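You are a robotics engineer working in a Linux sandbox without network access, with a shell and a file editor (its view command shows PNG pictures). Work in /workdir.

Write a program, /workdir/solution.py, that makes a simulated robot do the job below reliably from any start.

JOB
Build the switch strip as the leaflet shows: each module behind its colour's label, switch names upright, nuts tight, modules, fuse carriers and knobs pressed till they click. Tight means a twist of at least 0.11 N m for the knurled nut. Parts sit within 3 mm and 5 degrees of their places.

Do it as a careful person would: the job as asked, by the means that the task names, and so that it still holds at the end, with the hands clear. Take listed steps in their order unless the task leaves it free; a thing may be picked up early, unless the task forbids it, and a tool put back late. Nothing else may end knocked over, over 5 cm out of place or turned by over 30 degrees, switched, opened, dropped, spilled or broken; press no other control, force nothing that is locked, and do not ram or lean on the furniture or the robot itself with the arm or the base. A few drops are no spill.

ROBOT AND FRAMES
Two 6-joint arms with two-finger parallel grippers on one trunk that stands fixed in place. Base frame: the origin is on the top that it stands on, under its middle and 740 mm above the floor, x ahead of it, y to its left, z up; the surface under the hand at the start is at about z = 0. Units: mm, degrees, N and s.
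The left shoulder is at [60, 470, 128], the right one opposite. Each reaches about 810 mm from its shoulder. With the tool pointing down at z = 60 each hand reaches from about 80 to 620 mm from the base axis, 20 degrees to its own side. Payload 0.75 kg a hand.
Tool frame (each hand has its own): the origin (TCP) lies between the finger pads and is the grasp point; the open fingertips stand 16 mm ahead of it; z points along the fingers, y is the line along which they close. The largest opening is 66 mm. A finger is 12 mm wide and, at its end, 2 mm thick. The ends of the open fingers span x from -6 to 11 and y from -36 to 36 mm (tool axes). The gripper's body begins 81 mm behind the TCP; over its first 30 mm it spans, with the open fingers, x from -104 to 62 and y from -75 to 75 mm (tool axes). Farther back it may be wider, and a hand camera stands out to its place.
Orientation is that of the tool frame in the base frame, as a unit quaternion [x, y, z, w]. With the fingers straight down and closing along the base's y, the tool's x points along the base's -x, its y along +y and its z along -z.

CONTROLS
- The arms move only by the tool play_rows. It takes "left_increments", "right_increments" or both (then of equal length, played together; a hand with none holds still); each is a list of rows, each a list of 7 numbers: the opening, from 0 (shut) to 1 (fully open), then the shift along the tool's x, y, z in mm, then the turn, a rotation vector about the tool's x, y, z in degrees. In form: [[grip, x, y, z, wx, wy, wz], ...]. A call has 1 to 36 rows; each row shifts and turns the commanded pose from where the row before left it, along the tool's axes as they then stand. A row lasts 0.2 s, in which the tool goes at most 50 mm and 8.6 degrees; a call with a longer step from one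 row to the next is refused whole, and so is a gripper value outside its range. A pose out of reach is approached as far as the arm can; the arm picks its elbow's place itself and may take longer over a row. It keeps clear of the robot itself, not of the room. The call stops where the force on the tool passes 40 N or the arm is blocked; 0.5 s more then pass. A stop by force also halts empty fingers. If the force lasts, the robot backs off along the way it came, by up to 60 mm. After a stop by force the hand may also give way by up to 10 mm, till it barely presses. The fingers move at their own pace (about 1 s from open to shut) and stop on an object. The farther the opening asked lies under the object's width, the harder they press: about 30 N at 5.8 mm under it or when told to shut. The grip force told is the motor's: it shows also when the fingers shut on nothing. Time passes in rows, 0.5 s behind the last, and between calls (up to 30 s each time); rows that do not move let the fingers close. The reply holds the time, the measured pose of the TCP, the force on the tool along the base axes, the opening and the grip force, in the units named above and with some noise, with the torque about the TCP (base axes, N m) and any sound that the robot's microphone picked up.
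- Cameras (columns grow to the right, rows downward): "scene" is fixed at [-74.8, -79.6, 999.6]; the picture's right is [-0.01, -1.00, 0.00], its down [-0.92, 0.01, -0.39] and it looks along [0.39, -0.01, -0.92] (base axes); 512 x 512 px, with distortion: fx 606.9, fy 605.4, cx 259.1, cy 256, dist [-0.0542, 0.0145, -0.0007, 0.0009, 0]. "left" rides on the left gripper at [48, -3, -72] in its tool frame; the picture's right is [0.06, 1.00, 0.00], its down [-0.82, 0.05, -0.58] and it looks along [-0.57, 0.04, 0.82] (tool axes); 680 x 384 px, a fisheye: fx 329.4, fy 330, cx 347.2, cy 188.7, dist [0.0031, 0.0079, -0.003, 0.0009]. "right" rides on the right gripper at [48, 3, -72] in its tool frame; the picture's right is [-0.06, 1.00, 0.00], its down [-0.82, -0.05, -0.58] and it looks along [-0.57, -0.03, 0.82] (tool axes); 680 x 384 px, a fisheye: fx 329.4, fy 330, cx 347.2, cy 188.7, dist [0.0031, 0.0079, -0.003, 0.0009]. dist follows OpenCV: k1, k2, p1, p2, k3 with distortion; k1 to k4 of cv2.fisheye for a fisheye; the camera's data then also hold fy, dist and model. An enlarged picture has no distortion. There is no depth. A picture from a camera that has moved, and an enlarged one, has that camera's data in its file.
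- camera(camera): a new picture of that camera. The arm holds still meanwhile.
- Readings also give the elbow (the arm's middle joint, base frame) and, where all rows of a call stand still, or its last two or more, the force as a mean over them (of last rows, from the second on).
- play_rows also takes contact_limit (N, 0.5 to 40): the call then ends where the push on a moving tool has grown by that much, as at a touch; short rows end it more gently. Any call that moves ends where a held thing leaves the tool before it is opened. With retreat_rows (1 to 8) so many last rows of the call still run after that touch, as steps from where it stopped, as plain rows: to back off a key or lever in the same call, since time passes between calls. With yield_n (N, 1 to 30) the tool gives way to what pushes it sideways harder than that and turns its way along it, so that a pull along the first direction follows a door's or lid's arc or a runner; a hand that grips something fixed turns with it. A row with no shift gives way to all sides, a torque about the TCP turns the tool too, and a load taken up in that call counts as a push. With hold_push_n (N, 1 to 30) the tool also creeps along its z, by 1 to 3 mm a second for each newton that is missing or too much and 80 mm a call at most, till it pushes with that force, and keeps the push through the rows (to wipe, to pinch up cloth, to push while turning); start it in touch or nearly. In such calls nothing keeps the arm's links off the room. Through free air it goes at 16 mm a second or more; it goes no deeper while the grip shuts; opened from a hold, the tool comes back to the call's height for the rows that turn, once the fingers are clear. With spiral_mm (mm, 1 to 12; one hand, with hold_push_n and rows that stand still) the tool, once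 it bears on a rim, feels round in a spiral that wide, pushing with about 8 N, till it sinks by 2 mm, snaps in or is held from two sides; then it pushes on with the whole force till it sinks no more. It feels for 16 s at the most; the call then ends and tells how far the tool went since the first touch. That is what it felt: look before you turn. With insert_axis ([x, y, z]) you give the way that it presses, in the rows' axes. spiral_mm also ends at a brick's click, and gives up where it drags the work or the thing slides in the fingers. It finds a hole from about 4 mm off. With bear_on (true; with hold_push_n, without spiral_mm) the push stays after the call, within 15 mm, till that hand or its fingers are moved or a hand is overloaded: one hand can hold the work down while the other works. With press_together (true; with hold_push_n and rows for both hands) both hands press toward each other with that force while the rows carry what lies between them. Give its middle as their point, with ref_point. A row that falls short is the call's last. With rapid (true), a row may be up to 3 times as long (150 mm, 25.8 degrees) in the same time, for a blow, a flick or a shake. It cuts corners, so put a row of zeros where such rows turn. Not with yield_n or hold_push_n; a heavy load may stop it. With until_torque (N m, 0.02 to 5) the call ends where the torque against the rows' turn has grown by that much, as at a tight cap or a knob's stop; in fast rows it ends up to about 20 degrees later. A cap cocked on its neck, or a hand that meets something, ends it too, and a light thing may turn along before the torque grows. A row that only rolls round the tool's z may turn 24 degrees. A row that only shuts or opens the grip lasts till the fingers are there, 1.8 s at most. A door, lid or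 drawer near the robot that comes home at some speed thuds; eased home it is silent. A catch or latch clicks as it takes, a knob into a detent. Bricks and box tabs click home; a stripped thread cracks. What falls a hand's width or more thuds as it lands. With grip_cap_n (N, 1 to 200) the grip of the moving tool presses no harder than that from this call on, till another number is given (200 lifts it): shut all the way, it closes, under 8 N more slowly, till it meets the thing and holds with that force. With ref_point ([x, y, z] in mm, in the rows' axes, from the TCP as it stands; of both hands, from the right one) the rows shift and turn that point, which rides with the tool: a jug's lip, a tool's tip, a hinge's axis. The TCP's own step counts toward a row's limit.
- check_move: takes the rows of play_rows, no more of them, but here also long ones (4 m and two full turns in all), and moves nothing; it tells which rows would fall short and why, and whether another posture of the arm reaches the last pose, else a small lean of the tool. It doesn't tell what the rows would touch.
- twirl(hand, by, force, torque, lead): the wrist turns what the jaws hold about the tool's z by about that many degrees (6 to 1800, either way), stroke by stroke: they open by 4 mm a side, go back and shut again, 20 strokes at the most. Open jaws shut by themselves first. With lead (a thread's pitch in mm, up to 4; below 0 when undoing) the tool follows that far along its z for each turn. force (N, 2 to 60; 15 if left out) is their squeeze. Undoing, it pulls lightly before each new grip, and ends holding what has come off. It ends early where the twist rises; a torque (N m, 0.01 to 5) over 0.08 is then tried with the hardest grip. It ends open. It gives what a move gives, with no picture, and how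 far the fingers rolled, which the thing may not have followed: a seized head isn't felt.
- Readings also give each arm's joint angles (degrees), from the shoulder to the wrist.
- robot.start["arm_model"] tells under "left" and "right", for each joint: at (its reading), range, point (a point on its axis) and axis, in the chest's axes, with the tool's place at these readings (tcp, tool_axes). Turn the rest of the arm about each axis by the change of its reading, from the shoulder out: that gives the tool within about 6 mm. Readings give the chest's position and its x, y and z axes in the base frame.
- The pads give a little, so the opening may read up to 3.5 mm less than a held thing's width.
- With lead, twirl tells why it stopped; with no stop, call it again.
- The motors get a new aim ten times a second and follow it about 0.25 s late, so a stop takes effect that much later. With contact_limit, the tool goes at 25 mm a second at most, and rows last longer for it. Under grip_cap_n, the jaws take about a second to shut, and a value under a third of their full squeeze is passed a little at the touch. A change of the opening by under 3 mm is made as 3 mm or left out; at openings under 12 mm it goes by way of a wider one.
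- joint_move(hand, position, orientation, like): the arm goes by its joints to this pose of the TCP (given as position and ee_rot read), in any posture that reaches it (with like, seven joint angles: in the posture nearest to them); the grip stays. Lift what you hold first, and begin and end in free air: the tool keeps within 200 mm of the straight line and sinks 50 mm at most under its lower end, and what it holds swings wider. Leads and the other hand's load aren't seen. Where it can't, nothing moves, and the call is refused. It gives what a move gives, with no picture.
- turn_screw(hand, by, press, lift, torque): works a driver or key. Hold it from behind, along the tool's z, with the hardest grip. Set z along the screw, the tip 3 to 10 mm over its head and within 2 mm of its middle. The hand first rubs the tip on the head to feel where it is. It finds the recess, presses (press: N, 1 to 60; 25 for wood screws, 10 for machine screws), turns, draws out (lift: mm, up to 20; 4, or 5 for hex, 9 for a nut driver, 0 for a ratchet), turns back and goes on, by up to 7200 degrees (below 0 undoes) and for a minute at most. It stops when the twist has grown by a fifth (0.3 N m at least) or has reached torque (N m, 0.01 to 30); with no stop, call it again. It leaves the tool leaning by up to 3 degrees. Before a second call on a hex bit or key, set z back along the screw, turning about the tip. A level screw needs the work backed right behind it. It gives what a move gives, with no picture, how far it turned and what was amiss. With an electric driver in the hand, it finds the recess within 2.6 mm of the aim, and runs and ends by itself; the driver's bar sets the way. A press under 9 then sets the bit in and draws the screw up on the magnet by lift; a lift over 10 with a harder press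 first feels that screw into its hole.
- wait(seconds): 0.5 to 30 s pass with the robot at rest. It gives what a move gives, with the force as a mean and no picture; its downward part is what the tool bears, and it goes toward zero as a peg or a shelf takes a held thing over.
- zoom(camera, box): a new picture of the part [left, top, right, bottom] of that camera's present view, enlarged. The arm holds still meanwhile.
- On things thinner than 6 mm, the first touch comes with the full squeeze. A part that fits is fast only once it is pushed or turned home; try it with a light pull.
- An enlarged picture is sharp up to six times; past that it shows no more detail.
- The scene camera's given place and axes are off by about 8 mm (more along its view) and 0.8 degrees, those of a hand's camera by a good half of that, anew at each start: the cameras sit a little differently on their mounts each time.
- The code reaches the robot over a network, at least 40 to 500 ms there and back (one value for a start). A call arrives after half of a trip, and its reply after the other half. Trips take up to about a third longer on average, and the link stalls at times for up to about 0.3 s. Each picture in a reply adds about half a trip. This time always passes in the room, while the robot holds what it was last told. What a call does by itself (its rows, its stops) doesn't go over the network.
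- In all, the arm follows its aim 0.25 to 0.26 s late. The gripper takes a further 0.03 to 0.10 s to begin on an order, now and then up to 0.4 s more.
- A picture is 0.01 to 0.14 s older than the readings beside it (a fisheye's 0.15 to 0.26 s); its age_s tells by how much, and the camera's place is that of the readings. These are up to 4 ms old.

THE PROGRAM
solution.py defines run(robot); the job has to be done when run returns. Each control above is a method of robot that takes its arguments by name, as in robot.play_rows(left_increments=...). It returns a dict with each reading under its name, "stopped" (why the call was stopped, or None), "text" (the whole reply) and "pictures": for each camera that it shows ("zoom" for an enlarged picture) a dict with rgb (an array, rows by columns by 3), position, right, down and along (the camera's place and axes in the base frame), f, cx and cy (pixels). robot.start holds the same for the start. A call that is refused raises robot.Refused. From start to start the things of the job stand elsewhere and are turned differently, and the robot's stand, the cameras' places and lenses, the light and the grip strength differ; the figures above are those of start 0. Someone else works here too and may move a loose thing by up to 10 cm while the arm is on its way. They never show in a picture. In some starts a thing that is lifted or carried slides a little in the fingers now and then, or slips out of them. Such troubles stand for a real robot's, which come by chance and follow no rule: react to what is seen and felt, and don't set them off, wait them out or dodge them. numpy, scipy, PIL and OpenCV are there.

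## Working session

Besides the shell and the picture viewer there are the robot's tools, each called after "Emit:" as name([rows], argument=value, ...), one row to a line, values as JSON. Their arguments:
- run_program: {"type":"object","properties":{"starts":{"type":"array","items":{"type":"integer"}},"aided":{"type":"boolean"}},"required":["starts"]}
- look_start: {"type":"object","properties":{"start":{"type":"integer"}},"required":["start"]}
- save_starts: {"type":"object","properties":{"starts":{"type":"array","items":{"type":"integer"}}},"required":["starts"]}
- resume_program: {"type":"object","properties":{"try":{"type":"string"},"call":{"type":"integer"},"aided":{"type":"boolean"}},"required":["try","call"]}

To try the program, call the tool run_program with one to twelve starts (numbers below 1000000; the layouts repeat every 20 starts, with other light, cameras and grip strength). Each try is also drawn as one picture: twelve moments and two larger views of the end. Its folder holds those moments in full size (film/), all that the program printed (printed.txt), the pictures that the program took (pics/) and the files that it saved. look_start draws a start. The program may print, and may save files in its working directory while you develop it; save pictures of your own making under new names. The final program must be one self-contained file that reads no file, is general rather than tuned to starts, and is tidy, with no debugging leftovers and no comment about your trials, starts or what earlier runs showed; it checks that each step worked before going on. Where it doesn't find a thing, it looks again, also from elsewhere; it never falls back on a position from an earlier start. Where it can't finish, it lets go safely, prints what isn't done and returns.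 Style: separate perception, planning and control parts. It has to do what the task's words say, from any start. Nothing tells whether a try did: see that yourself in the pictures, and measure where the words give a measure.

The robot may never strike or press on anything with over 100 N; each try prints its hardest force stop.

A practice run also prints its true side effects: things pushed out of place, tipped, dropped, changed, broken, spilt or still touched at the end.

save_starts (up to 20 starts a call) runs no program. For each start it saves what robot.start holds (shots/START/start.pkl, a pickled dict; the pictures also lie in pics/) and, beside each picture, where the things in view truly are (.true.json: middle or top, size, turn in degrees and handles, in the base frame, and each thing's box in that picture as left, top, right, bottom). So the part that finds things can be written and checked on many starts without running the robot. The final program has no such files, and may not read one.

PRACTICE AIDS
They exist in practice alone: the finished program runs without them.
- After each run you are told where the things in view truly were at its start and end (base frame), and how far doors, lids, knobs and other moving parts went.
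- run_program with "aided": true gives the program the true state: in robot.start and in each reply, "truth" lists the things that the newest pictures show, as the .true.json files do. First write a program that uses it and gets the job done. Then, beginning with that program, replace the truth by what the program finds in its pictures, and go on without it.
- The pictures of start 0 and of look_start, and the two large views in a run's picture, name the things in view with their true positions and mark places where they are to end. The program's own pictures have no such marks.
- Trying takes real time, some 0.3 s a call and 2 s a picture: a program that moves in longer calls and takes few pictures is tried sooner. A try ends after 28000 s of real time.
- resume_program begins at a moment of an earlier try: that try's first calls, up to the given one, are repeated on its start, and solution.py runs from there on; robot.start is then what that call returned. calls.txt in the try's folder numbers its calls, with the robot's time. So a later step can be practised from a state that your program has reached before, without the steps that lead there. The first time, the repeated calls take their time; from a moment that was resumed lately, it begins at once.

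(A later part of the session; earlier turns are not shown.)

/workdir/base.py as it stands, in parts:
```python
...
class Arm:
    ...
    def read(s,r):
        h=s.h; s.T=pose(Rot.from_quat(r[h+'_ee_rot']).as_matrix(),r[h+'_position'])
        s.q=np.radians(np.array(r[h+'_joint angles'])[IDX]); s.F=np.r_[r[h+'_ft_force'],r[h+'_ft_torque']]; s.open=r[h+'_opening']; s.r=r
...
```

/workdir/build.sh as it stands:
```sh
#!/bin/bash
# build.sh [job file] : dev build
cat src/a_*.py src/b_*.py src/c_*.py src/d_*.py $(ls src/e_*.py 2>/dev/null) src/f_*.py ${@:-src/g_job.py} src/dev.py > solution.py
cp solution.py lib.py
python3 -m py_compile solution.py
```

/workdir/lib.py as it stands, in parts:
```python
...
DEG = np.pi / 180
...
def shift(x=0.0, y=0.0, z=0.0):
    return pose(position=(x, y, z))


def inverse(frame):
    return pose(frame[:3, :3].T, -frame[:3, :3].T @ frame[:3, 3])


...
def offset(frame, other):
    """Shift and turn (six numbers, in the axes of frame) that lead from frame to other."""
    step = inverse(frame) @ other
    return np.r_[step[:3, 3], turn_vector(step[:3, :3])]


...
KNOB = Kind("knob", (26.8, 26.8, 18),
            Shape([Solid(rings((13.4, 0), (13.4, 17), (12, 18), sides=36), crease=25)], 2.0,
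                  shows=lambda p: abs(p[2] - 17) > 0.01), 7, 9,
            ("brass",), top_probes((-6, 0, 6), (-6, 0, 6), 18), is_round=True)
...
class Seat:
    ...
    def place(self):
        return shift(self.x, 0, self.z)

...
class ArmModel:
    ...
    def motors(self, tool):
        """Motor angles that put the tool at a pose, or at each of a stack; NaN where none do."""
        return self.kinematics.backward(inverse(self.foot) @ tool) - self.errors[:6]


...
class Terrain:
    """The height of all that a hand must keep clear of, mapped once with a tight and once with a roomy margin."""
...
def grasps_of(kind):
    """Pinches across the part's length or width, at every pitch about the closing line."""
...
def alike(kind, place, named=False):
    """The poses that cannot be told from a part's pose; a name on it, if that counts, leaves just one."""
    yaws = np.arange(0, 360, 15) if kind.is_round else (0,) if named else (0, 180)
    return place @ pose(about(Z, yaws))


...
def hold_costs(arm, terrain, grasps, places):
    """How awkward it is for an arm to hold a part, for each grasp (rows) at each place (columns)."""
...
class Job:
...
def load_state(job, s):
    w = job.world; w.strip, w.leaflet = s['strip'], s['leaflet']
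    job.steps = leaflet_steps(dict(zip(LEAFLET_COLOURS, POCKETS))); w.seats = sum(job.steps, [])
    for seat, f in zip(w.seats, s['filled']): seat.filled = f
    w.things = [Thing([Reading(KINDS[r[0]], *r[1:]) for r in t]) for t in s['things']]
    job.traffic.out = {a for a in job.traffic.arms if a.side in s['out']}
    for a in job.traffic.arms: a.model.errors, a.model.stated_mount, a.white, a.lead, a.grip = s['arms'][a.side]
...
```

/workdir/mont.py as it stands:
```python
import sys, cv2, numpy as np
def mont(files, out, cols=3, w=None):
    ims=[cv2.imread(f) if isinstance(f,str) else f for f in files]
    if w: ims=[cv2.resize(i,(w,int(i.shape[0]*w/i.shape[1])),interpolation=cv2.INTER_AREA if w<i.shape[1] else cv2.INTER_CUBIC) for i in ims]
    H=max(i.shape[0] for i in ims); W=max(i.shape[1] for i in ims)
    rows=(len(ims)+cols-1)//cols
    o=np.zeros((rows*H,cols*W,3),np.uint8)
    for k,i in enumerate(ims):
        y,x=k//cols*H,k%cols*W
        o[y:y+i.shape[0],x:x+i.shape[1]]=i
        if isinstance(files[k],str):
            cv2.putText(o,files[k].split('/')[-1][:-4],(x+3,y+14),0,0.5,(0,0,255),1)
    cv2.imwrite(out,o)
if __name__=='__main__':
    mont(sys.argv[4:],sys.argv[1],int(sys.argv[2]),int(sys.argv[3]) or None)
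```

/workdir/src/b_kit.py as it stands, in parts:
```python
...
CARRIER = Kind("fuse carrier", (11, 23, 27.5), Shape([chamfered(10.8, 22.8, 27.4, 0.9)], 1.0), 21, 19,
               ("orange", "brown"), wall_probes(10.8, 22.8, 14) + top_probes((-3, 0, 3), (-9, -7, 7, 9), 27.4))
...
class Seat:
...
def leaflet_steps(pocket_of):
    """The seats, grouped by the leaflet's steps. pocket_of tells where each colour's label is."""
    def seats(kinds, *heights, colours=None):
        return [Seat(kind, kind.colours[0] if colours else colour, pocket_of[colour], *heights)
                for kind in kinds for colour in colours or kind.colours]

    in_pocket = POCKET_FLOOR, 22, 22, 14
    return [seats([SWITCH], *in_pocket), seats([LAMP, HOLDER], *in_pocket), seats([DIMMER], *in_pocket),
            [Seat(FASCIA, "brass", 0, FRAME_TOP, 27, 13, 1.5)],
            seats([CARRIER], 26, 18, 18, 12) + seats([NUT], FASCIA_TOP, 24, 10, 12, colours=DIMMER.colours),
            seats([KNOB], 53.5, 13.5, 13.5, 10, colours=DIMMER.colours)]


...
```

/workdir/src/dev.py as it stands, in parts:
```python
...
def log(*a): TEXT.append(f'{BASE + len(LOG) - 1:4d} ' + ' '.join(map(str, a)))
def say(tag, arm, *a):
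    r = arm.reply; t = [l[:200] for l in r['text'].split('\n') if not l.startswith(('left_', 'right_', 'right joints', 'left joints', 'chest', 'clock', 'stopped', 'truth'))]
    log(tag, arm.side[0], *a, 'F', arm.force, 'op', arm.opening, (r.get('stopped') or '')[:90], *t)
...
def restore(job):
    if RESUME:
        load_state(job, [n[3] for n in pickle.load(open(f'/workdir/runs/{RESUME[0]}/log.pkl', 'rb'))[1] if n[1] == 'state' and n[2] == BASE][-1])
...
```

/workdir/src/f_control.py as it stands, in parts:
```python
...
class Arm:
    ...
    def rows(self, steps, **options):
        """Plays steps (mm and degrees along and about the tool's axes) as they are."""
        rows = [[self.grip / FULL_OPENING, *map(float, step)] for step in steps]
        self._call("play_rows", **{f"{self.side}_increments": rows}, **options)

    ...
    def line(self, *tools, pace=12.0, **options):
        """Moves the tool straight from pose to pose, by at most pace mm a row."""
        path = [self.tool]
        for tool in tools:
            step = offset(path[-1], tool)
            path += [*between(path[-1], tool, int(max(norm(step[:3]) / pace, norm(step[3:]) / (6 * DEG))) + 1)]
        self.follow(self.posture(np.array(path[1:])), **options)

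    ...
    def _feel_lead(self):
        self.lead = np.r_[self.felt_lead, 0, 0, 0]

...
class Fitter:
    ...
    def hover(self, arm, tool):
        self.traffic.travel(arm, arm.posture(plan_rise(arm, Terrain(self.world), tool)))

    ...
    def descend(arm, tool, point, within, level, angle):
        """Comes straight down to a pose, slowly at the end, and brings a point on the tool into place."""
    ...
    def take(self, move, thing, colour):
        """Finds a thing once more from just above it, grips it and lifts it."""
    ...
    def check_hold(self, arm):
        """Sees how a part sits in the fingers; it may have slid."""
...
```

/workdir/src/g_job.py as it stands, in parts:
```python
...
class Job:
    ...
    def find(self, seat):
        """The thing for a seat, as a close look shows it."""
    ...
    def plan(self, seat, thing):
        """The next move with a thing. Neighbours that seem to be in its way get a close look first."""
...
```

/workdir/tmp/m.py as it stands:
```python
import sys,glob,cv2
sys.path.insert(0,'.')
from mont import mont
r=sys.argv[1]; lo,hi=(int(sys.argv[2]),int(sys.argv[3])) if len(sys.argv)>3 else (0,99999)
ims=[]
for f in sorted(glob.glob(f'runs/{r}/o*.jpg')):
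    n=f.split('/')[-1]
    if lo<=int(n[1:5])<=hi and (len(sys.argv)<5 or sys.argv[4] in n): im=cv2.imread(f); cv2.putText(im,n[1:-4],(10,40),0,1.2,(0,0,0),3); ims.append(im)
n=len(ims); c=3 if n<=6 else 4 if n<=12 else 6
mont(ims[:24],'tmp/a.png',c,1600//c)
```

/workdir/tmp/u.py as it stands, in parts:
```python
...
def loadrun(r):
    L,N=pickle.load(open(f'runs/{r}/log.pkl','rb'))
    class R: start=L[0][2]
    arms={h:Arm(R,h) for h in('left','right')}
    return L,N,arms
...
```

```bash
cd /workdir; cut -c1-260 runs/$(ls runs | tail -1)/text.txt | head -90
```

```text
 444 checkpoint
 446 == brass fascia at +0 mm fit 0.0 r [ 443.8 -138.4    6.8] [ 348.4 -104.7   30. ] pitch 0 F [-11.7  -5.7  -4.7] op 65.9 
 448 relocate 0.90 [-0.7  0.2  0.1 -0.1  0.  -0. ] {'brass': 546}
 454 shut r [-0.8  0.4 -0.4 -0.1 -0.1  0.1] F [ 8.1  6.3 -0.5] op 55.8 
 457 held 0.86 [-0.7  0.  -0.3 -0.1  0.2  0.2]
 462 lined r [ 0.4 -0.4 28.7  0.2 -0.2  0.3] F [ 1.9  3.5 -4.2] op 55.8 
 463 touch r [ 0.5 -0.8  6.3 -0.3 -0.3 -0.1] F [0.6 2.  2. ] op 55.8 
 464 spiral r F [-0.4  0.3  9.2] op 55.8  the right tool went since the first touch: [0.2, -0.1, -0.3]
 465 felt r [-0.1  0.   0.2  0.   0.6 -0.4] F [4.8 7.  4.1] op 55.8 
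 467 checkpoint
 469 == orange fuse carrier at -28 mm fit 0.0 r [ 305.5 -303.3   13.9] [349.  -76.7  26. ] pitch 0 F [ 7.  3. -0.] op 64.7 
 471 relocate 0.96 [-0.2  0.4 -0.1 -0.1 -0.4 -0. ] {'orange': 114, 'brown': 8}
 476 shut r [ 0.   0.6 -0.5 -0.   0.1 -0.1] F [-0.7 -1.1  3.1] op 21.8 
 479 held 0.95 [ 0.9 -0.2 -2.2 -0.4 -0.4  0.1]
 482 lined r [-0.4 -0.5 22.2  0.   0.3  0. ] F [-6.2 -8.  -0.4] op 21.8 
 483 touch r [-0.4  1.9 16.4  0.3  0.1 -0.3] F [1.  2.4 4.6] op 21.8 
 484 spiral r F [-0.3  0.2 10.5] op 21.8  the right tool went since the first touch: [0.1, 0.0, -0.7]
 485 felt r [-0.1  1.6 15.8  0.9  0.6 -1.2] F [1.6 1.9 7.1] op 21.8 
 486 spiral r F [-0.1 -0.1 10.6] op 21.8  the right tool went since the first touch: [-0.2, -0.1, -0.3]
 487 felt r [ 0.6 -0.8 14.7  0.7  0.9 -0.8] F [-1.1 -0.3  4. ] op 21.8 
 489 held 0.95 [ 1.1  0.3 -1.   0.5 -1.9  0.4]
 491 lined r [-0.4 -0.3 22.3 -0.2 -0.  -0. ] F [-1.  -0.6  2.3] op 21.8 
 492 touch r [-0.7  1.2 17.3  0.3  0.1 -0.1] F [1.9 1.8 6.9] op 21.8 
 493 spiral r F [-0.7 -1.2 10.7] op 21.8  the right tool went since the first touch: [0.5, 1.1, -0.6]
 494 felt r [-1.4  1.7 16.7  0.8  0.3 -0.2] F [-1.7 -2.   4.8] op 21.8 
 495 spiral r F [-0.7 -1.8 10.8] op 21.8  the right tool went since the first touch: [0.3, 1.1, -0.2]
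 496 felt r [-2.8  2.3 16.6  0.9  0.4 -0.2] F [3.  2.7 6.5] op 21.8 
 498 held 0.96 [ 2.4  0.4 -0.9  0.4 -4.2  0.6]
 502 lined r [ 0.4  0.3 22.1  0.1 -0.3  0.1] F [-6.  -9.  -0.8] op 21.8 
 503 touch r [-0.9 -0.6 15.9  0.1  0.3  0.3] F [0.3 1.6 4.3] op 21.8 
 504 spiral r F [-0.7 -1.2 10.3] op 21.8  the right tool went since the first touch: [0.1, 0.4, -6.6]
 505 felt r [-1.   0.1  4.6  0.2  1.1  1.1] F [-3.8 -5.2  4.5] op 21.8 
 510 tips r [ 0.5 -1.  -5.6 -0.1 -0.   0. ] F [1.5 3.3 7.6] op 12.1 
 511 bear9 r [ 0.1 -1.1 -5.2 -0.2  0.1  0.1] F [ 0.7  0.6 16.5] op 12.1 
 512 bear14.0 r [ 0.3 -1.2 -1.  -0.2  0.1  0. ] F [ 2.   2.5 21.7] op 12.1  heard: snap
 513 eased r [ 0.3 -1.1 -1.5 -0.3  0.1  0.1] F [ 1.3  1.8 -2.3] op 12.1 
 514 checkpoint
 516 == brown fuse carrier at +28 mm stage 3.2 r [ 294.3 -231.6   13.8] [ 269.3 -231.6    0. ] pitch 15 F [4.8 5.3 0.2] op 65.5 
 519 relocate 0.89 [ 0.1  0.3 -0.1  0.5  0.1  1.2] {'orange': 32, 'brown': 121}
 524 shut r [ 0.2 -0.8 -0.5  0.1  0.  -0.3] F [-0.3  1.1  3.4] op 10.1 
 527 held 0.97 [-0.8 -2.5 -2.8 -4.1  1.6  0. ]
 529 down r [ 0.9  0.6 -1.   0.  -0.1  0.3] F [1.4 0.2 3.3] op 9.8 
 533 == brown fuse carrier at +28 mm fit 0.0 r [ 269.1 -234.5   13.6] [ 347.9 -132.7   26. ] pitch 0 F [ 0.8 -0.8 -5.1] op 65.5 
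 535 relocate 0.95 [-0.3  0.6 -0.4  0.6  0.3 -0.3] {'orange': 43, 'brown': 117}
 541 shut r [-0.3  0.8 -0.1 -0.2 -0.3  0.5] F [0.9 0.4 2.8] op 21.8 
 544 held 0.87 [ 0.2  0.1 -0.9  0.3 -0.6 -0. ]
 546 lined r [ 0.3  0.5 22.7 -0.  -0.2  0. ] F [0.2 1.6 3.1] op 21.8 
 547 touch r [-0.4  0.6 14.2  0.1  0.1 -0.1] F [0.5 0.8 4.5] op 21.8 
 548 spiral r F [-1.7 -1.1 10.3] op 21.8 stopped in row 2 (right hand): it sank and bears again, or is held from two sides; the com the right tool went since the first touch: [-0.1, 0.1, -7.8] heard: snap
 549 felt r [-0.8  0.4  1.9  0.2  0.3 -0.1] F [1.9 1.9 4.3] op 21.8 
 551 checkpoint
 564 == steel nut at -130 mm fit 3.6 r [291.6 -78.7   4.9] [350.9  25.3  43. ] pitch 0 F [1.2 1.2 3.7] op 65.9 
 566 relocate 0.72 [-0.1  0.2  0.2 -0.1  0.1 -0.9] {'steel': 38}
 570 shut r [ 0.2  0.   0.  -0.   0.  -0.1] F [1.4 2.2 3.7] op 21.4 
 573 held 0.87 [ 0.1  0.  -0.1  0.   2.1 -0.4]
 575 lined r [-0.   0.2 25.8  0.1 -0.1  0.2] F [ 6.6 12.6 -0.9] op 21.4 
 576 touch r [-0.2  0.4  6.3  0.  -0.1 -0. ] F [-5.5 -7.3  3.9] op 21.4 
 577 spiral r F [-2.  -2.2 10.9] op 21.4  the right tool went since the first touch: [0.0, 0.2, -1.1]
 578 felt r [ 0.4  0.3  5.1  0.2  0.  -0.8] F [ -8.7 -13.5   5. ] op 21.4 
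 579 twirl r [   0.6    1.4  -29.7   -0.3   -2.6 -125. ] [{'name': 'knurled nut', 'centre': [287.0, -6.0, 5.0], 'size': [23.0, 23.0, 10.0], 'yaw': -113.0, 'tilt': 0, 'foot_top_z': [0.0, 10.0]}, {'name': 'knurled nut', 'centre': [350.0, 30.0, 54.0], 'size': [23
 580 twirl r [   1.3    2.6  -26.5   -0.8   -2.8 -124.9] [{'name': 'knurled nut', 'centre': [287.0, -6.0, 5.0], 'size': [23.0, 23.0, 10.0], 'yaw': -113.0, 'tilt': 0, 'foot_top_z': [0.0, 10.0]}, {'name': 'knurled nut', 'centre': [350.0, 30.0, 54.0], 'size': [23
 581 twirl r [   1.3    2.6  -26.5   -0.8   -2.8 -124.9] [{'name': 'knurled nut', 'centre': [287.0, -6.0, 5.0], 'size': [23.0, 23.0, 10.0], 'yaw': -113.0, 'tilt': 0, 'foot_top_z': [0.0, 10.0]}, {'name': 'knurled nut', 'centre': [350.0, 30.0, 54.0], 'size': [23
 582 twirl r [   1.3    2.6  -26.5   -0.8   -2.8 -124.9] [{'name': 'knurled nut', 'centre': [287.0, -6.0, 5.0], 'size': [23.0, 23.0, 10.0], 'yaw': -113.0, 'tilt': 0, 'foot_top_z': [0.0, 10.0]}, {'name': 'knurled nut', 'centre': [350.0, 30.0, 54.0], 'size': [23
 583 checkpoint
 585 == steel nut at +130 mm fit 0.0 r [286.7  -9.3   4.9] [ 345.9 -234.7   43. ] pitch 0 F [ 7.3 12.6 -0.1] op 65.9 
 587 relocate 0.73 [-0.1 -0.1  0.2  0.1  0.1 -0. ] {'steel': 64}
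 593 shut r [-0.9  0.5  0.8 -0.1 -0.3 -0.1] F [0.8 2.3 2.6] op 21.8 
 596 held 0.87 [-1.3 -0.   0.7 -0.3  2.1  0.5]
 598 lined r [ 0.2 -0.3 28.4  0.   0.1 -0. ] F [0.1 1.5 3.2] op 21.8 
 599 touch r [ 0.2 -0.6  7.9  0.   0.   0.1] F [0.2 1.4 3.1] op 21.8 
 600 spiral r F [-3.8 -4.  10.8] op 21.8  the right tool went since the first touch: [0.1, 0.0, -0.4]
 601 felt r [ 0.4 -0.4  5.5  0.2  0.  -0.4] F [-0.3 -2.2  5.2] op 21.8 
 602 twirl r [  7.9  -4.    3.6  -4.3   0.4 104.2] [{'name': 'knurled nut', 'centre': [350.0, -231.0, 54.0], 'size': [23.0, 23.0, 10.0], 'yaw': 143.0, 'tilt': 1, 'foot_top_z': [49.0, 59.0]}, {'name': 'knurled nut', 'centre': [350.0, 30.0, 54.0], 'size': [23.0,
 603 twirl r [  7.8  -3.3   3.7  -4.4   0.6 104.1] [{'name': 'knurled nut', 'centre': [350.0, -231.0, 54.0], 'size': [23.0, 23.0, 10.0], 'yaw': 147.0, 'tilt': 1, 'foot_top_z': [49.0, 59.0]}, {'name': 'knurled nut', 'centre': [350.0, 30.0, 54.0], 'size': [23.0,
 604 twirl r [  7.7  -3.1   3.6  -4.4   0.6 104.2] [{'name': 'knurled nut', 'centre': [350.0, -231.0, 54.0], 'size': [23.0, 23.0, 10.0], 'yaw': 148.0, 'tilt': 1, 'foot_top_z': [49.0, 59.0]}, {'name': 'knurled nut', 'centre': [350.0, 30.0, 54.0], 'size': [23.0,
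 605 twirl r [  7.7  -3.1   3.6  -4.4   0.6 104.2] [{'name': 'knurled nut', 'centre': [350.0, -231.0, 54.0], 'size': [23.0, 23.0, 10.0], 'yaw': 148.0, 'tilt': 1, 'foot_top_z': [49.0, 59.0]}, {'name': 'knurled nut', 'centre': [350.0, 30.0, 54.0], 'size': [23.0,
 606 checkpoint
 608 == brass knob at -130 mm stage 9.5 r [231.4  -0.5   9. ] [262.2  85.5  13.4] pitch 45 F [-6.  -7.5 -1.1] op 65.9 
 610 relocate 0.82 [-2.  -0.8  0.1  0.1  0.4 -0.4] {'brass': 51}
 614 shut r [ 0.1 -0.1 -0.1  0.   0.3  0.1] F [-0.4  0.6  3.6] op 25.7 
 617 held 0.86 [6.  0.4 1.7 0.1 3.6 0. ]
 619 down r [ 0.9  0.3 -0.3  0.   0.1  0.3] F [-0.7  1.2  2.7] op 25.7 
 621 !!!! brass knob at -130 mm there is no way to take it
 622 checkpoint
 624 == brass knob at +130 mm stage 4.5 l [268.   90.7  13.4] [225.  45.   0.] pitch 53 F [0.2 0.8 0.4] op 65.9 
 628 relocate 0.80 [-0.2  0.6  1.7 -0.1 -0.8 -0. ] {'brass': -32}
 633 shut l [ 0.1  0.6  1.2 -0.1 -0.3  0.1] F [0.2 2.3 2.3] op 25.7 
 637 held 0.99 [ 0.5  0.2 -0.9 -0.  -2.7 -0. ]
 640 down l [ 1.1  1.4 -0.   0.1 -0.2  0.6] F [0.5 1.4 3.3] op 25.7 
 644 == brass knob at +130 mm fit 0.0 r [226.3  45.9   9.1] [ 345.9 -234.7   53.5] pitch 0 F [6.2 0.  3.5] op 65.5 
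```

```bash
cd /workdir; tail -n +91 runs/026_start20/text.txt | cut -c1-200; python3 - <<'EOF'
import pickle
L,N=pickle.load(open('/workdir/runs/026_start20/log.pkl','rb'))
for i in (578,579,580,601,602,603):
    n,k,r=L[i-444]; print(i,n,r['clock'],r['right_position'],r['right_joint angles'],r['right_opening'],r['right_ft_force'],r['right_ft_torque'],r['stopped'],[l[:400] for l in r['text'].split('\n') if not l.startswith(('left','right_','chest','clock','truth'))],[ (t['centre'],t['yaw'],t['tilt']) for t in r.get('truth',[]) if 'nut' in t['name']], list(r.keys())[-6:])
EOF
```

```text
 648 relocate 0.92 [ 0.2 -0.1 -0.1  0.   0.1  2.6] {'brass': 93}
 652 shut r [ 1.   0.  -0.1 -0.2 -0.4 -0.1] F [ -5.  -13.2   0.2] op 25.7 
 656 held 0.89 [-1.2  0.1 -1.   0.2 -0.  -0.2]
 664 lined r [-0.7 -0.2 17.5 -0.3 -0.1  0.2] F [-0.1 -1.1 -3.8] op 25.7 
 665 touch r [ 0.1 -0.  10.8 -0.3  0.1  0.3] F [ 2.5 -0.1  5.9] op 25.7 
 666 spiral r F [ 1.7 -0.7 10.2] op 25.7  the right tool went since the first touch: [-0.1, 0.0, -0.3]
 667 felt r [-0.1  0.1  3.8 -1.   0.1 -0.2] F [3.6 1.4 2.5] op 25.7 
 671 tips r [ 0.2  0.7 -4.6 -0.3  0.  -0. ] F [ 2.9  0.7 12.9] op 12.5 
 672 bear9 r [ 0.1  0.6 -4.6 -0.3  0.  -0. ] F [ 0.  -0.4 12.8] op 12.5 
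 673 bear14.0 r [ 0.1  0.6 -4.4 -0.3  0.  -0. ] F [-1.9 -2.4 20.4] op 12.1 
 674 bear19.0 r [ 0.1  0.6 -4.2 -0.3  0.  -0. ] F [ 3.1  1.8 32.9] op 12.5 
 675 bear20.5 r [ 0.2  0.6 -4.1 -0.3  0.1  0. ] F [ 0.7 -0.1 34. ] op 12.5 
 676 eased r [ 0.3  2.3 -5.9 -1.1  0.2  0.4] F [ 1.   0.8 -4. ] op 11.7 
 680 tips r [ 0.3  1.  -4.4 -0.5  0.1 -0.2] F [-2.  -0.5  7.2] op 12.1 
 681 bear9 r [ 0.3  0.9 -4.2 -0.4  0.  -0.1] F [-2.9 -2.5 15.1] op 11.7 
 682 bear14.0 r [ 0.4  0.9 -4.  -0.4  0.  -0.2] F [-0.5 -0.5 23.2] op 11.7 
 683 bear19.0 r [ 0.3  0.5 -3.9 -0.3 -0.  -0.2] F [-3.3 -2.4 31.4] op 11.3 
 684 bear20.78 r [ 0.4  0.7 -3.9 -0.4  0.  -0.2] F [ 3.   1.6 38.7] op 11.7 
 685 eased r [ 0.1  0.6 -5.4 -0.2 -0.1 -0.1] F [-2.6 -1.7 -3.2] op 11.7 
 689 tips r [-0.3 -0.2 -4.5  0.1 -0.1 -0. ] F [ 1.8  2.3 11.2] op 12.5 
 690 bear9 r [-0.2 -0.5 -4.2 -0.   0.   0.1] F [-3.3 -2.4 13.6] op 12.1 
 691 bear14.0 r [-0.1 -0.3 -4.1 -0.1  0.1  0.1] F [ 0.5 -0.7 23.4] op 12.5 
 692 bear19.0 r [-0.2 -0.4 -3.9 -0.1  0.2  0.1] F [-0.9 -0.1 30.6] op 12.1 
 693 bear21.18 r [-0.1  0.1 -3.8 -0.2  0.2  0.1] F [ 2.7  1.5 39. ] op 12.5 
 694 !!!! brass knob at +130 mm stopped in row 1 (right hand): the force on the tool passed its limit at 40 N (the readings are from after the stop); the commanded pose is now the measured one
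 695 checkpoint
578 play_rows 1416.0 [345.6, 36.4, 67.3] [59.3, 50.4, 0.0, 41.0, 3.6, 85.0, -60.0] 21.4 [-9.6, -14.0, 5.2] [0.12, -0.19, -0.15] None ["right joints allow a turn about the tool's z of: [230.0, -110.0]"] [([287.0, -6.0, 5.0], -113.0, 0), ([350.0, 30.0, 54.0], 13.0, 0)] ['right_elbow', "right joints allow a turn about the tool's z of", 'chest position', 'chest axes', 'truth', 'pictures']
579 twirl 1473.3 [344.5, 35.8, 91.4] [59.5, 53.9, 0.0, 29.7, 3.4, 95.1, 174.9] 65.9 [8.2, 12.5, 2.6] [-0.08, 0.05, -0.01] the force on the tool changed by as much as was asked; the commanded pose is now the measured one ['stopped: the force on the tool changed by as much as was asked; the commanded pose is now the measured one', 'fingers rolled: 187.0', 'strokes: 4'] [([287.0, -6.0, 5.0], -113.0, 0), ([350.0, 30.0, 54.0], -169.0, 0)] ['chest position', 'chest axes', 'fingers rolled', 'strokes', 'truth', 'pictures']
580 twirl 1477.6 [343.8, 34.6, 88.1] [59.5, 53.7, 0.0, 30.5, 3.3, 94.7, 175.1] 0.0 [-2.2, -2.1, -3.1] [0.12, -0.03, 0.01] the jaws are shut, and hold nothing ['fingers rolled: 0.0', 'strokes: 0', 'stopped: the jaws are shut, and hold nothing'] [([287.0, -6.0, 5.0], -113.0, 0), ([350.0, 30.0, 54.0], -169.0, 0)] ['chest position', 'chest axes', 'fingers rolled', 'strokes', 'truth', 'pictures']
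601 play_rows 1539.0 [347.0, -223.4, 68.1] [38.8, 9.3, 0.0, 110.2, 4.2, 57.8, -81.0] 21.8 [1.2, -1.6, 3.5] [-0.07, 0.05, 0.18] None ["right joints allow a turn about the tool's z of: [250.0, -90.0]"] [([350.0, -230.0, 54.0], 7.0, 0), ([350.0, 30.0, 54.0], -169.0, 0)] ['right_elbow', "right joints allow a turn about the tool's z of", 'chest position', 'chest axes', 'truth', 'pictures']
602 twirl 1590.0 [354.9, -229.6, 59.4] [36.9, 11.6, 0.0, 108.8, 5.2, 59.0, 19.9] 34.7 [0.7, -4.4, 4.7] [-0.22, -0.02, -0.24] the grip shut on nothing ['fingers rolled: 230.0', 'strokes: 2', 'stopped: the grip shut on nothing'] [([350.0, -231.0, 54.0], 143.0, 1), ([350.0, 30.0, 54.0], -169.0, 0)] ['chest position', 'chest axes', 'fingers rolled', 'strokes', 'truth', 'pictures']
603 twirl 1592.3 [354.1, -229.8, 59.3] [36.9, 11.6, 0.0, 108.8, 5.2, 59.2, 19.9] 34.7 [3.4, -3.1, 5.7] [-0.27, 0.31, -0.1] the jaws are shut, and hold nothing ['fingers rolled: 0.0', 'strokes: 0', 'stopped: the jaws are shut, and hold nothing'] [([350.0, -231.0, 54.0], 147.0, 1), ([350.0, 30.0, 54.0], -169.0, 0)] ['chest position', 'chest axes', 'fingers rolled', 'strokes', 'truth', 'pictures']
```

```bash
cd /workdir && python3 - <<'EOF'
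import pickle
L,N=pickle.load(open('/workdir/runs/026_start20/log.pkl','rb'))
last={}
for i,(n,k,r) in enumerate(L[1:],445):
    for t in r.get('truth',[]):
        if 'carrier' in t['name'] or 'red' in t['name']:
            v=(t['centre'],t['foot_top_z'],t['tilt'])
            if last.get(t['name'])!=v and t['centre'][0]>345 and t['centre'][2]<50: print(i,t['name'],v)
            last[t['name']]=v
EOF
python3 tmp/m.py 026_start20 560 660; cat > tmp/q1.py <<'EOF'
from tmp.u import *
import lib
def state(r,call):
    L,N,arms=loadrun(r)
    class R: start=L[0][2]
    job=Job(R); load_state(job,[n[3] for n in N if n[1]=='state' and n[2]==call][-1]); return job
if __name__=='__main__':
    job=state('026_start20',606); w=job.world
    for t in w.things: print(t.readings[0].kind.name,t.middle,round(t.readings[0].support,2),round(t.readings[0].score))
    seat=job.steps[5][0]; T=Terrain(w); G=[g for g in grasps_of(KNOB) if g.fits]
    for a in job.traffic.arms: print(a.side,hold_costs(a,T,G[:1],alike(KNOB,w.strip@seat.place)), a.model.motors(w.strip@seat.place@G[0].tool)/DEG, a.model.motors(shift(z=45)@w.strip@seat.place@G[0].tool)/DEG)
EOF
rm resume.txt; python3 -m tmp.q1
```

```text
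445 red switch module ([350.0, -16.0, 28.0], [8.0, 49.0], 0)
464 red switch module ([350.0, -16.0, 29.0], [8.0, 49.0], 0)
504 orange fuse carrier ([350.0, -72.0, 46.0], [32.0, 59.0], 1)
511 orange fuse carrier ([350.0, -72.0, 45.0], [32.0, 59.0], 0)
512 orange fuse carrier ([350.0, -72.0, 41.0], [28.0, 55.0], 0)
548 brown fuse carrier ([350.0, -128.0, 43.0], [29.0, 56.0], 1)
knob [ 289.2 -159.1    9. ] 0.9 108
knob [231.4  -0.5   9. ] 0.89 43
right [[inf inf inf inf inf inf inf inf inf inf inf inf inf inf inf inf inf inf inf inf inf inf inf inf]] [ 59.9  50.5  39.2   1.7  87.7 150.2] [ 59.9  53.   25.7   1.7  98.6 150.1]
left [[0.2 0.2 0.2 0.2 0.2 0.2 0.2 0.1 0.1 0.1 0.1 0.1 0.1 1.5 inf inf 0.5 0.1 0.1 0.1 0.1 0.1 0.1 0.2]] [-54.6  39.2  59.3  -3.6  84.4  33.7] [-54.6  38.2  52.4  -3.6  92.2  33.7]
```

View /workdir/tmp/a.png

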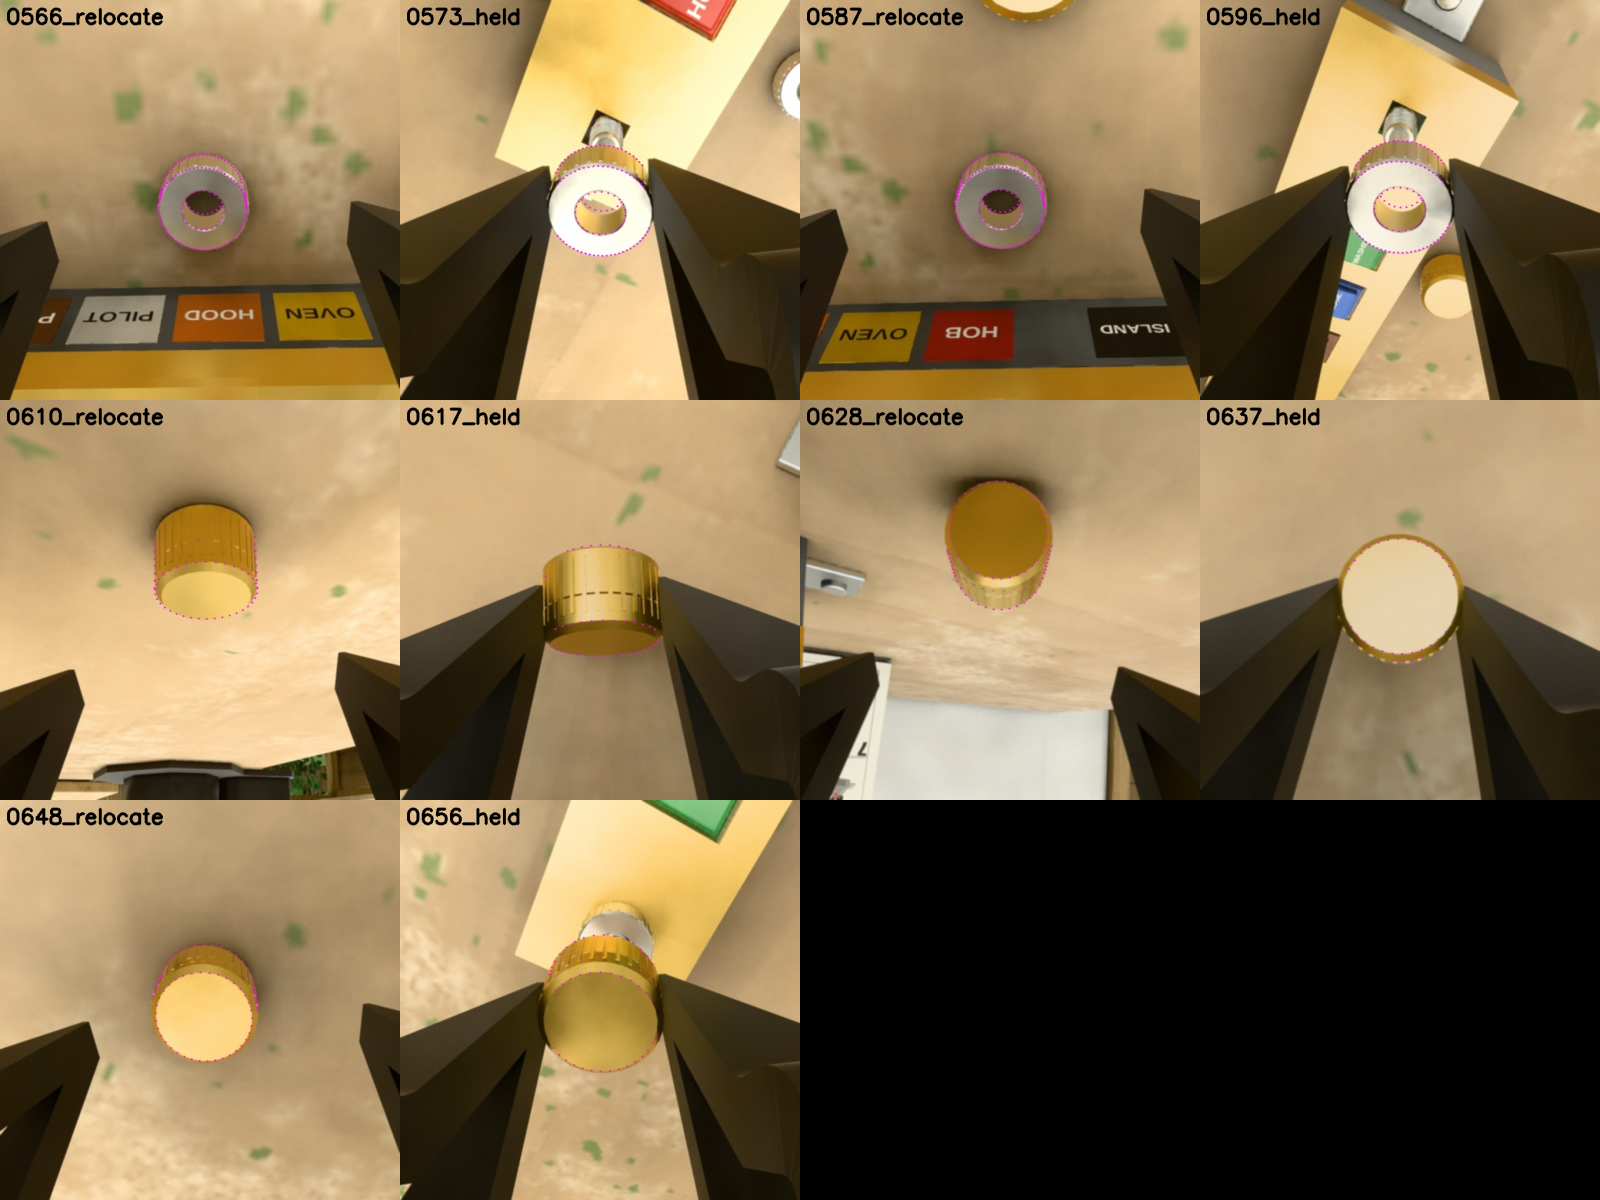

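```bash
cd /workdir && head -3 runs/026_start20/calls.txt; tail -2 runs/026_start20/calls.txt; ls shots | wc -l; python3 - <<'EOF'
import json,glob,collections
C=collections.defaultdict(collections.Counter)
for s in range(20):
    seen={}
    for f in glob.glob(f'/workdir/shots/{s}/pics/*.true.json'):
        d=json.load(open(f)); d=d if isinstance(d,list) else d.get('things',d)
        for t in d: seen[(t['name'],tuple(t.get('centre',())))]=t
    for (n,c),t in seen.items(): C[' '.join(n.split()[-2:]) if 'knob' not in n else 'knob'][t.get('tilt')]+=1
for k,v in C.items(): print(k,dict(v))
EOF
cat > e8.py <<'EOF'
def run(robot):
    job = Job(robot); restore(job)
    w, f = job.world, job.fitter
    seat = job.steps[4][0]; other = job.steps[4][1]
    thing = job.find(seat); move = job.plan(seat, thing); arm = move.arm
    f.take(move, thing, seat.colour)
    goal = shift(*(w.strip[:3, :3] @ (other.x - seat.x, 0, 0))) @ move.target
    f.hover(arm, goal @ inverse(arm.load.held))
    off = lambda: offset(goal, arm.tool @ arm.load.held) / U
    for width, force in ((2, 3), (4, 3), (6, 3), (4, 8), (0, 0)):
        for k in range(8 if width == 0 else 4):
            f.check_hold(arm)
            tool, foot = goal @ inverse(arm.load.held), arm.load.held[:3, 3]
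            if width:
                tool = shift(1.8 * np.cos(k * np.pi / 2 + .5), 1.8 * np.sin(k * np.pi / 2 + .5)) @ tool
                f.descend(arm, shift(z=seat.clear + 4) @ tool, foot, 0.7, 2.5, 0.7)
                arm.line(shift(z=seat.entry - 2) @ tool, pace=2); a = off(); t = arm.reply['clock']
                arm.rows(np.zeros((2, 6)), hold_push_n=force, spiral_mm=width); arm._feel_lead()
                say(f'S w{width} f{force} {arm.reply["clock"] - t:.0f}s', arm, a[:3], off())
            else:
                arm.line(shift(z=seat.clear + 9) @ tool, pace=5); tr = [off()[:3]]
                for i in range(9):
                    h = off()[2]
                    if h < seat.entry - 3: break
                    arm.line(shift(z=max(h - 3, seat.entry - 5)) @ tool, pace=3, rest=1); tr.append(off()[:3])
                say('P', arm, *tr)
            if 'snap' in arm.sounds: return
            arm.line(shift(z=seat.clear + 16) @ arm.tool @ shift(z=off()[2]), pace=5)
EOF
python3 - <<'EOF'
s=open('/workdir/src/b_kit.py').read()
s=s.replace("seats([CARRIER], 26, 18, 18, 12)","seats([CARRIER], 27.5, 16.5, 16.5, 11)")
open('/workdir/src/b_kit.py','w').write(s)
EOF
echo "026_start20 467" > resume.txt; sed '/^def run(robot)/,$d' src/g_job.py > tmp/jobonly.py; ./build.sh tmp/jobonly.py e8.py
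```

```text
1 4.1 s play_rows
2 6.1 s play_rows
3 6.3 s zoom
694 1838.4 s play_rows
695 1839.8 s play_rows
20
brass fascia {0: 20}
switch module {0: 60, 90: 20}
pilot lamp {90: 20}
fuse holder {90: 40}
dimmer module {0: 29, 90: 11}
fuse carrier {0: 26, 90: 14}
knurled nut {0: 40}
knob {0: 40}
```

Emit:
resume_program(try="026_start20", call=467, aided=true)

```text
start 20: the program ran to its end; ended at 1571 s after 222 calls; force stops 0; side effects: strip hood carrier is still touched; picture: runs/027_start20/film.png
truly, at the start (base frame, mm): brass fascia middle [446.0, -132.0, 7.0], turned -89.0 degrees; red switch module middle [432.0, -339.0, 20.0], turned -100.0 degrees; yellow switch module middle [363.0, 101.0, 20.0], turned -115.0 degrees; blue switch module middle [139.0, 102.0, 20.0], turned -93.0 degrees; green switch module middle [254.0, 78.0, 20.0], turned -85.0 degrees; white pilot lamp middle [327.0, -411.0, 12.0], turned 113.0 degrees; orange fuse holder middle [284.0, 201.0, 12.0], turned 50.0 degrees; brown fuse holder middle [206.0, -229.0, 12.0], turned -44.0 degrees; black dimmer module middle [138.0, -285.0, 30.0], turned -119.0 degrees; teal dimmer module middle [415.0, 177.0, 12.0], turned -7.0 degrees; orange fuse carrier middle [311.0, -299.0, 14.0], turned -55.0 degrees; brown fuse carrier middle [298.0, -228.0, 14.0], turned -125.0 degrees; knurled nut middle [287.0, -6.0, 5.0], turned -113.0 degrees; knurled nut middle [293.0, -75.0, 5.0], turned -108.0 degrees; dimmer knob middle [292.0, -156.0, 9.0], turned -111.0 degrees; dimmer knob middle [231.0, 2.0, 9.0], turned -82.0 degrees
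truly, at the end (base frame, mm): brass fascia middle [350.0, -100.0, 37.0], turned -90.0 degrees; red switch module middle [350.0, -16.0, 29.0], turned -90.0 degrees; yellow switch module middle [350.0, -44.0, 28.0], turned -90.0 degrees; blue switch module middle [350.0, -156.0, 28.0], turned -90.0 degrees; green switch module middle [350.0, -184.0, 28.0], turned -90.0 degrees; white pilot lamp middle [350.0, -100.0, 28.0], turned 90.0 degrees; orange fuse holder middle [350.0, -72.0, 26.0], turned -90.0 degrees; brown fuse holder middle [350.0, -128.0, 26.0], turned -90.0 degrees; black dimmer module middle [350.0, 30.0, 38.0], turned 90.0 degrees; teal dimmer module middle [350.0, -230.0, 38.0], turned -90.0 degrees; orange fuse carrier middle [354.0, -124.0, 77.0], turned -91.0 degrees; brown fuse carrier middle [298.0, -228.0, 14.0], turned -125.0 degrees; knurled nut middle [287.0, -6.0, 5.0], turned -113.0 degrees; knurled nut middle [293.0, -75.0, 5.0], turned -108.0 degrees; dimmer knob middle [292.0, -156.0, 9.0], turned -111.0 degrees; dimmer knob middle [231.0, 2.0, 9.0], turned -82.0 degrees
cpu 4
```

```bash
cd /workdir; cut -c1-250 runs/$(ls runs | tail -1)/text.txt | sed 's/stopped in row 2 (right hand): //; s/the right tool went since the first touch//; s/, or is held from two sides; the com//' | head -70
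```

```text
 471 relocate 0.97 [-0.1  0.3 -0.1 -0.1 -0.5  0.1] {'orange': 114, 'brown': 8}
 475 shut r [ 0.5  0.1 -0.2 -0.1  0.1 -0.7] F [1.6 1.2 3.9] op 21.8 
 478 held 0.93 [ 0.8  0.3 -1.4  0.8  0.2 -0.2]
 483 S w2 f3 7s r [-1.   1.4 15.4] [-0.3  0.4  9.9 -0.8 -0.5  0. ] F [-2.9 -2.7  6.2] op 21.8 it sank and bears again : [-0.6, -0.5, -5.5]
 485 held 0.94 [ 0.7 -0.  -0.8 -0.4 -0.4 -0.7]
 494 S w2 f3 6s r [-1.3 -1.  16.1] [-0.2  0.  10.5 -0.1 -0.2 -0.1] F [-0.5 -0.1  5.9] op 21.8 it sank and bears again : [1.1, -1.3, -5.7]
 496 held 0.91 [ 0.7 -0.1 -0.5 -0.7 -0.7 -0.6]
 501 S w2 f3 18s r [-0.8 -0.7 15.8] [-0.  -0.1  5.  -0.1 -0.5 -0.4] F [-1.8 -2.9  6. ] op 21.8  : [0.3, 0.7, -6.7]
 503 held 0.94 [ 1.   0.  -0.6 -0.6 -1.4 -0.4]
 512 S w2 f3 17s r [ 1.4  0.1 16.3] [-0.2  0.8 15.3 -0.1  0.   0.7] F [-0.8 -0.9  6.3] op 21.8  : [0.8, 1.7, -1.1]
 514 held 0.95 [ 2.1 -0.1  0.2 -0.5 -4.4  0.1]
 520 S w4 f3 6s r [-1.2  1.  15.7] [-0.3 -0.1  8.1 -0.5 -0.4  0.2] F [-2.4 -1.7  6.1] op 21.8 it sank and bears again : [-0.5, -0.6, -7.6]
 522 held 0.93 [ 2.1 -0.1  0.5 -0.1 -4.6  0.3]
 530 S w4 f3 15s r [-0.7 -0.1 13.8] [-0.8  0.3  6.8 -0.5 -1.1 -0.3] F [-2.8 -4.9  6.1] op 21.8 it sank and bears again : [0.5, 1.1, -5.3]
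 532 held 0.94 [ 2.5 -0.1  0.4 -0.2 -5.4  0.3]
 536 S w4 f3 7s r [ 1.4 -0.3 16.8] [-0.9 -0.1 10.2 -0.  -0.3 -0.3] F [-0.5 -2.3  5.8] op 21.8 it sank and bears again : [0.5, 2.3, -6.6]
 538 held 0.96 [ 2.9 -0.1  0.4 -0.3 -6.2  0.2]
 544 S w4 f3 7s r [ 1.5  0.6 16.7] [-0.6  0.  10.6 -0.2 -0.5  0. ] F [-1.4 -3.3  6. ] op 21.8 it sank and bears again : [-0.4, 2.3, -6.3]
 546 held 0.96 [ 3.3 -0.1  0.5 -0.3 -7.   0.3]
 554 S w6 f3 8s r [-1.3  1.  16. ] [-0.4  0.1  9.1 -0.4 -0.1  0. ] F [-2.5 -1.7  6.3] op 21.8 it sank and bears again : [-0.5, -0.6, -7.0]
 556 held 0.95 [ 3.4 -0.1  0.3  0.  -7.   0.4]
 561 S w6 f3 6s r [-1.4 -0.3 15.5] [-0.4  0.1  8.6 -0.1 -0.2  0.1] F [-1.6 -1.6  5.9] op 21.8 it sank and bears again : [0.6, -0.8, -7.2]
 563 held 0.96 [ 3.3  0.   0.6 -0.1 -7.3  0.4]
 572 S w6 f3 14s r [-0.4  0.1 16.1] [-0.6  0.1  7.1 -0.3 -0.4 -0.5] F [-1.3 -3.7  6. ] op 21.8 it sank and bears again : [0.1, 0.5, -5.4]
 574 held 0.97 [ 3.5  0.   0.6 -0.1 -7.4  0.4]
 580 S w6 f3 14s r [-0.   0.6 14.9] [-0.2  0.1  6.5 -0.6 -0.9  0.6] F [-2.8 -1.6  6.2] op 21.8 it sank and bears again : [0.2, 0.5, -5.3]
 582 held 0.95 [ 3.3  0.1  1.1 -0.7 -7.7  0.1]
 588 S w4 f8 17s r [-1.8  2.4 17.1] [-3.1  4.2 15.6  0.8  1.2 -0.7] F [-0.8 -1.7 10.7] op 21.8  : [1.1, 0.6, -1.5]
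 590 held 0.94 [  5.    0.2   1.7   0.2 -10.6   0.8]
 596 S w4 f8 3s r [-1.  -0.8 15.4] [-0.5  0.3  6.6  0.1 -0.5 -0.3] F [-0.3 -3.1  8.5] op 21.8 it sank and bears again : [0.4, -0.1, -8.4]
 598 held 0.98 [  4.7   0.4   2.6   0.  -11.1   0.6]
 603 S w4 f8 17s r [ 0.8 -2.7 17.5] [-0.6 -1.7 16.4  0.7  2.1  0.2] F [-0.2 -1.  10.8] op 21.8  : [0.5, 0.1, -1.3]
 605 held 0.99 [  5.9  -0.1   3.9  -1.6 -14.4   0.5]
 609 S w4 f8 18s r [ 0.1  0.8 16.4] [-1.7  0.5  5.3 -0.4 -0.   0.6] F [-3.5 -4.  10.4] op 21.8  : [0.2, 1.4, -6.7]
 611 held 0.99 [  6.9  -0.7   4.4  -1.  -16.8   0.2]
 621 P r [ 2.   2.2 29.4] [-0.3  1.  28.5] [ 0.4 -0.5 25.8] [-1.4 -0.9 24.1] [ 0.3  0.6 23. ] [-0.2  2.  21.1] [-1.4 -0.4 19.2] [ 0.1 -0.2 17.6] [-0.9 -0.1 15.4] [-0.9  0.1 15.2] F [3.3 4.3 0.1] op 21.8 
 623 held 0.99 [  6.9  -0.    4.3  -0.5 -16.8   0.4]
 631 P r [-0.6  0.4 27.1] [ 0.7 -0.9 23.8] [ 1.2  0.2 22. ] [-1.   0.5 19.6] [ 0.  -0.1 16.8] [-1.1  0.8 16. ] [-0.7  0.8 14.8] [-0.6  0.3 13.2] F [2.3 2.1 5.6] op 21.8 
 633 held 1.00 [  6.9  -0.    4.4  -0.7 -16.8   0.3]
 640 P r [-1.8 -0.6 26.1] [-0.   0.2 23.9] [-0.2  0.7 21.4] [-0.1  0.3 18.5] [-1.1 -0.6 17.6] [-0.1  0.2 14.8] [-0.5 -0.  12.8] F [-0.4 -0.9  6.5] op 21.8 
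 642 held 1.00 [  6.9  -0.    4.4  -0.8 -16.8   0.2]
 652 P r [-0.8 -2.8 25.5] [ 1.4 -1.1 22.5] [ 0.4  1.7 20.7] [-1.1 -0.2 18.3] [-0.5 -0.3 16.6] [-0.9  0.6 14.9] [-0.7  0.2 14.1] [-0.7  0.2 14. ] [-0.6  0.1 13.6] [-0.4  0.1 13.5] F [0.3 1.3 4.4] op 21.8 
 654 held 1.00 [  7.   -0.    4.3  -0.6 -16.8   0.3]
 659 P r [-0.6 -1.  25.9] [-0.2 -0.9 23.6] [ 1.2 -0.5 18.6] [-0.3  0.6 15.6] [-0.7  0.3 13.4] F [0.5 1.3 4.4] op 21.8 
 661 held 1.00 [  6.9  -0.    4.4  -0.5 -16.8   0.3]
 668 P r [-1.1 -2.1 24.8] [ 0.4 -0.6 23.2] [-0.5 -0.  21. ] [ 0.7 -0.1 17.5] [-0.3  0.2 15.7] [-0.3  0.1 14.1] [-0.3  0.1 13.2] F [2.  2.2 5.6] op 21.8 
 670 held 1.00 [  6.9   0.7   4.3  -0.5 -16.8   0.3]
 677 P r [-1.1  0.4 24.9] [ 0.2 -0.4 22.4] [ 0.1  0.1 20.5] [-0.7  0.7 19.8] [-1.4  1.  17.8] [-0.1  0.5 15.1] [-0.3  0.7 13.2] F [-1.9 -1.9  2.3] op 21.8 
 679 held 1.00 [  6.9   0.4   4.5  -0.3 -16.9   0.4]
 688 P r [-1.  -0.6 25.7] [-0.5  0.  23. ] [-0.4  0.9 21. ] [-0.2  1.6 18.9] [-0.2  1.5 17.4] [-0.3  0.1 15.6] [-0.3  0.3 14.2] [-0.4  0.2 13.7] [-0.3  0.7 13.1] F [0.7 1.5 4.9] op 21.8 
```

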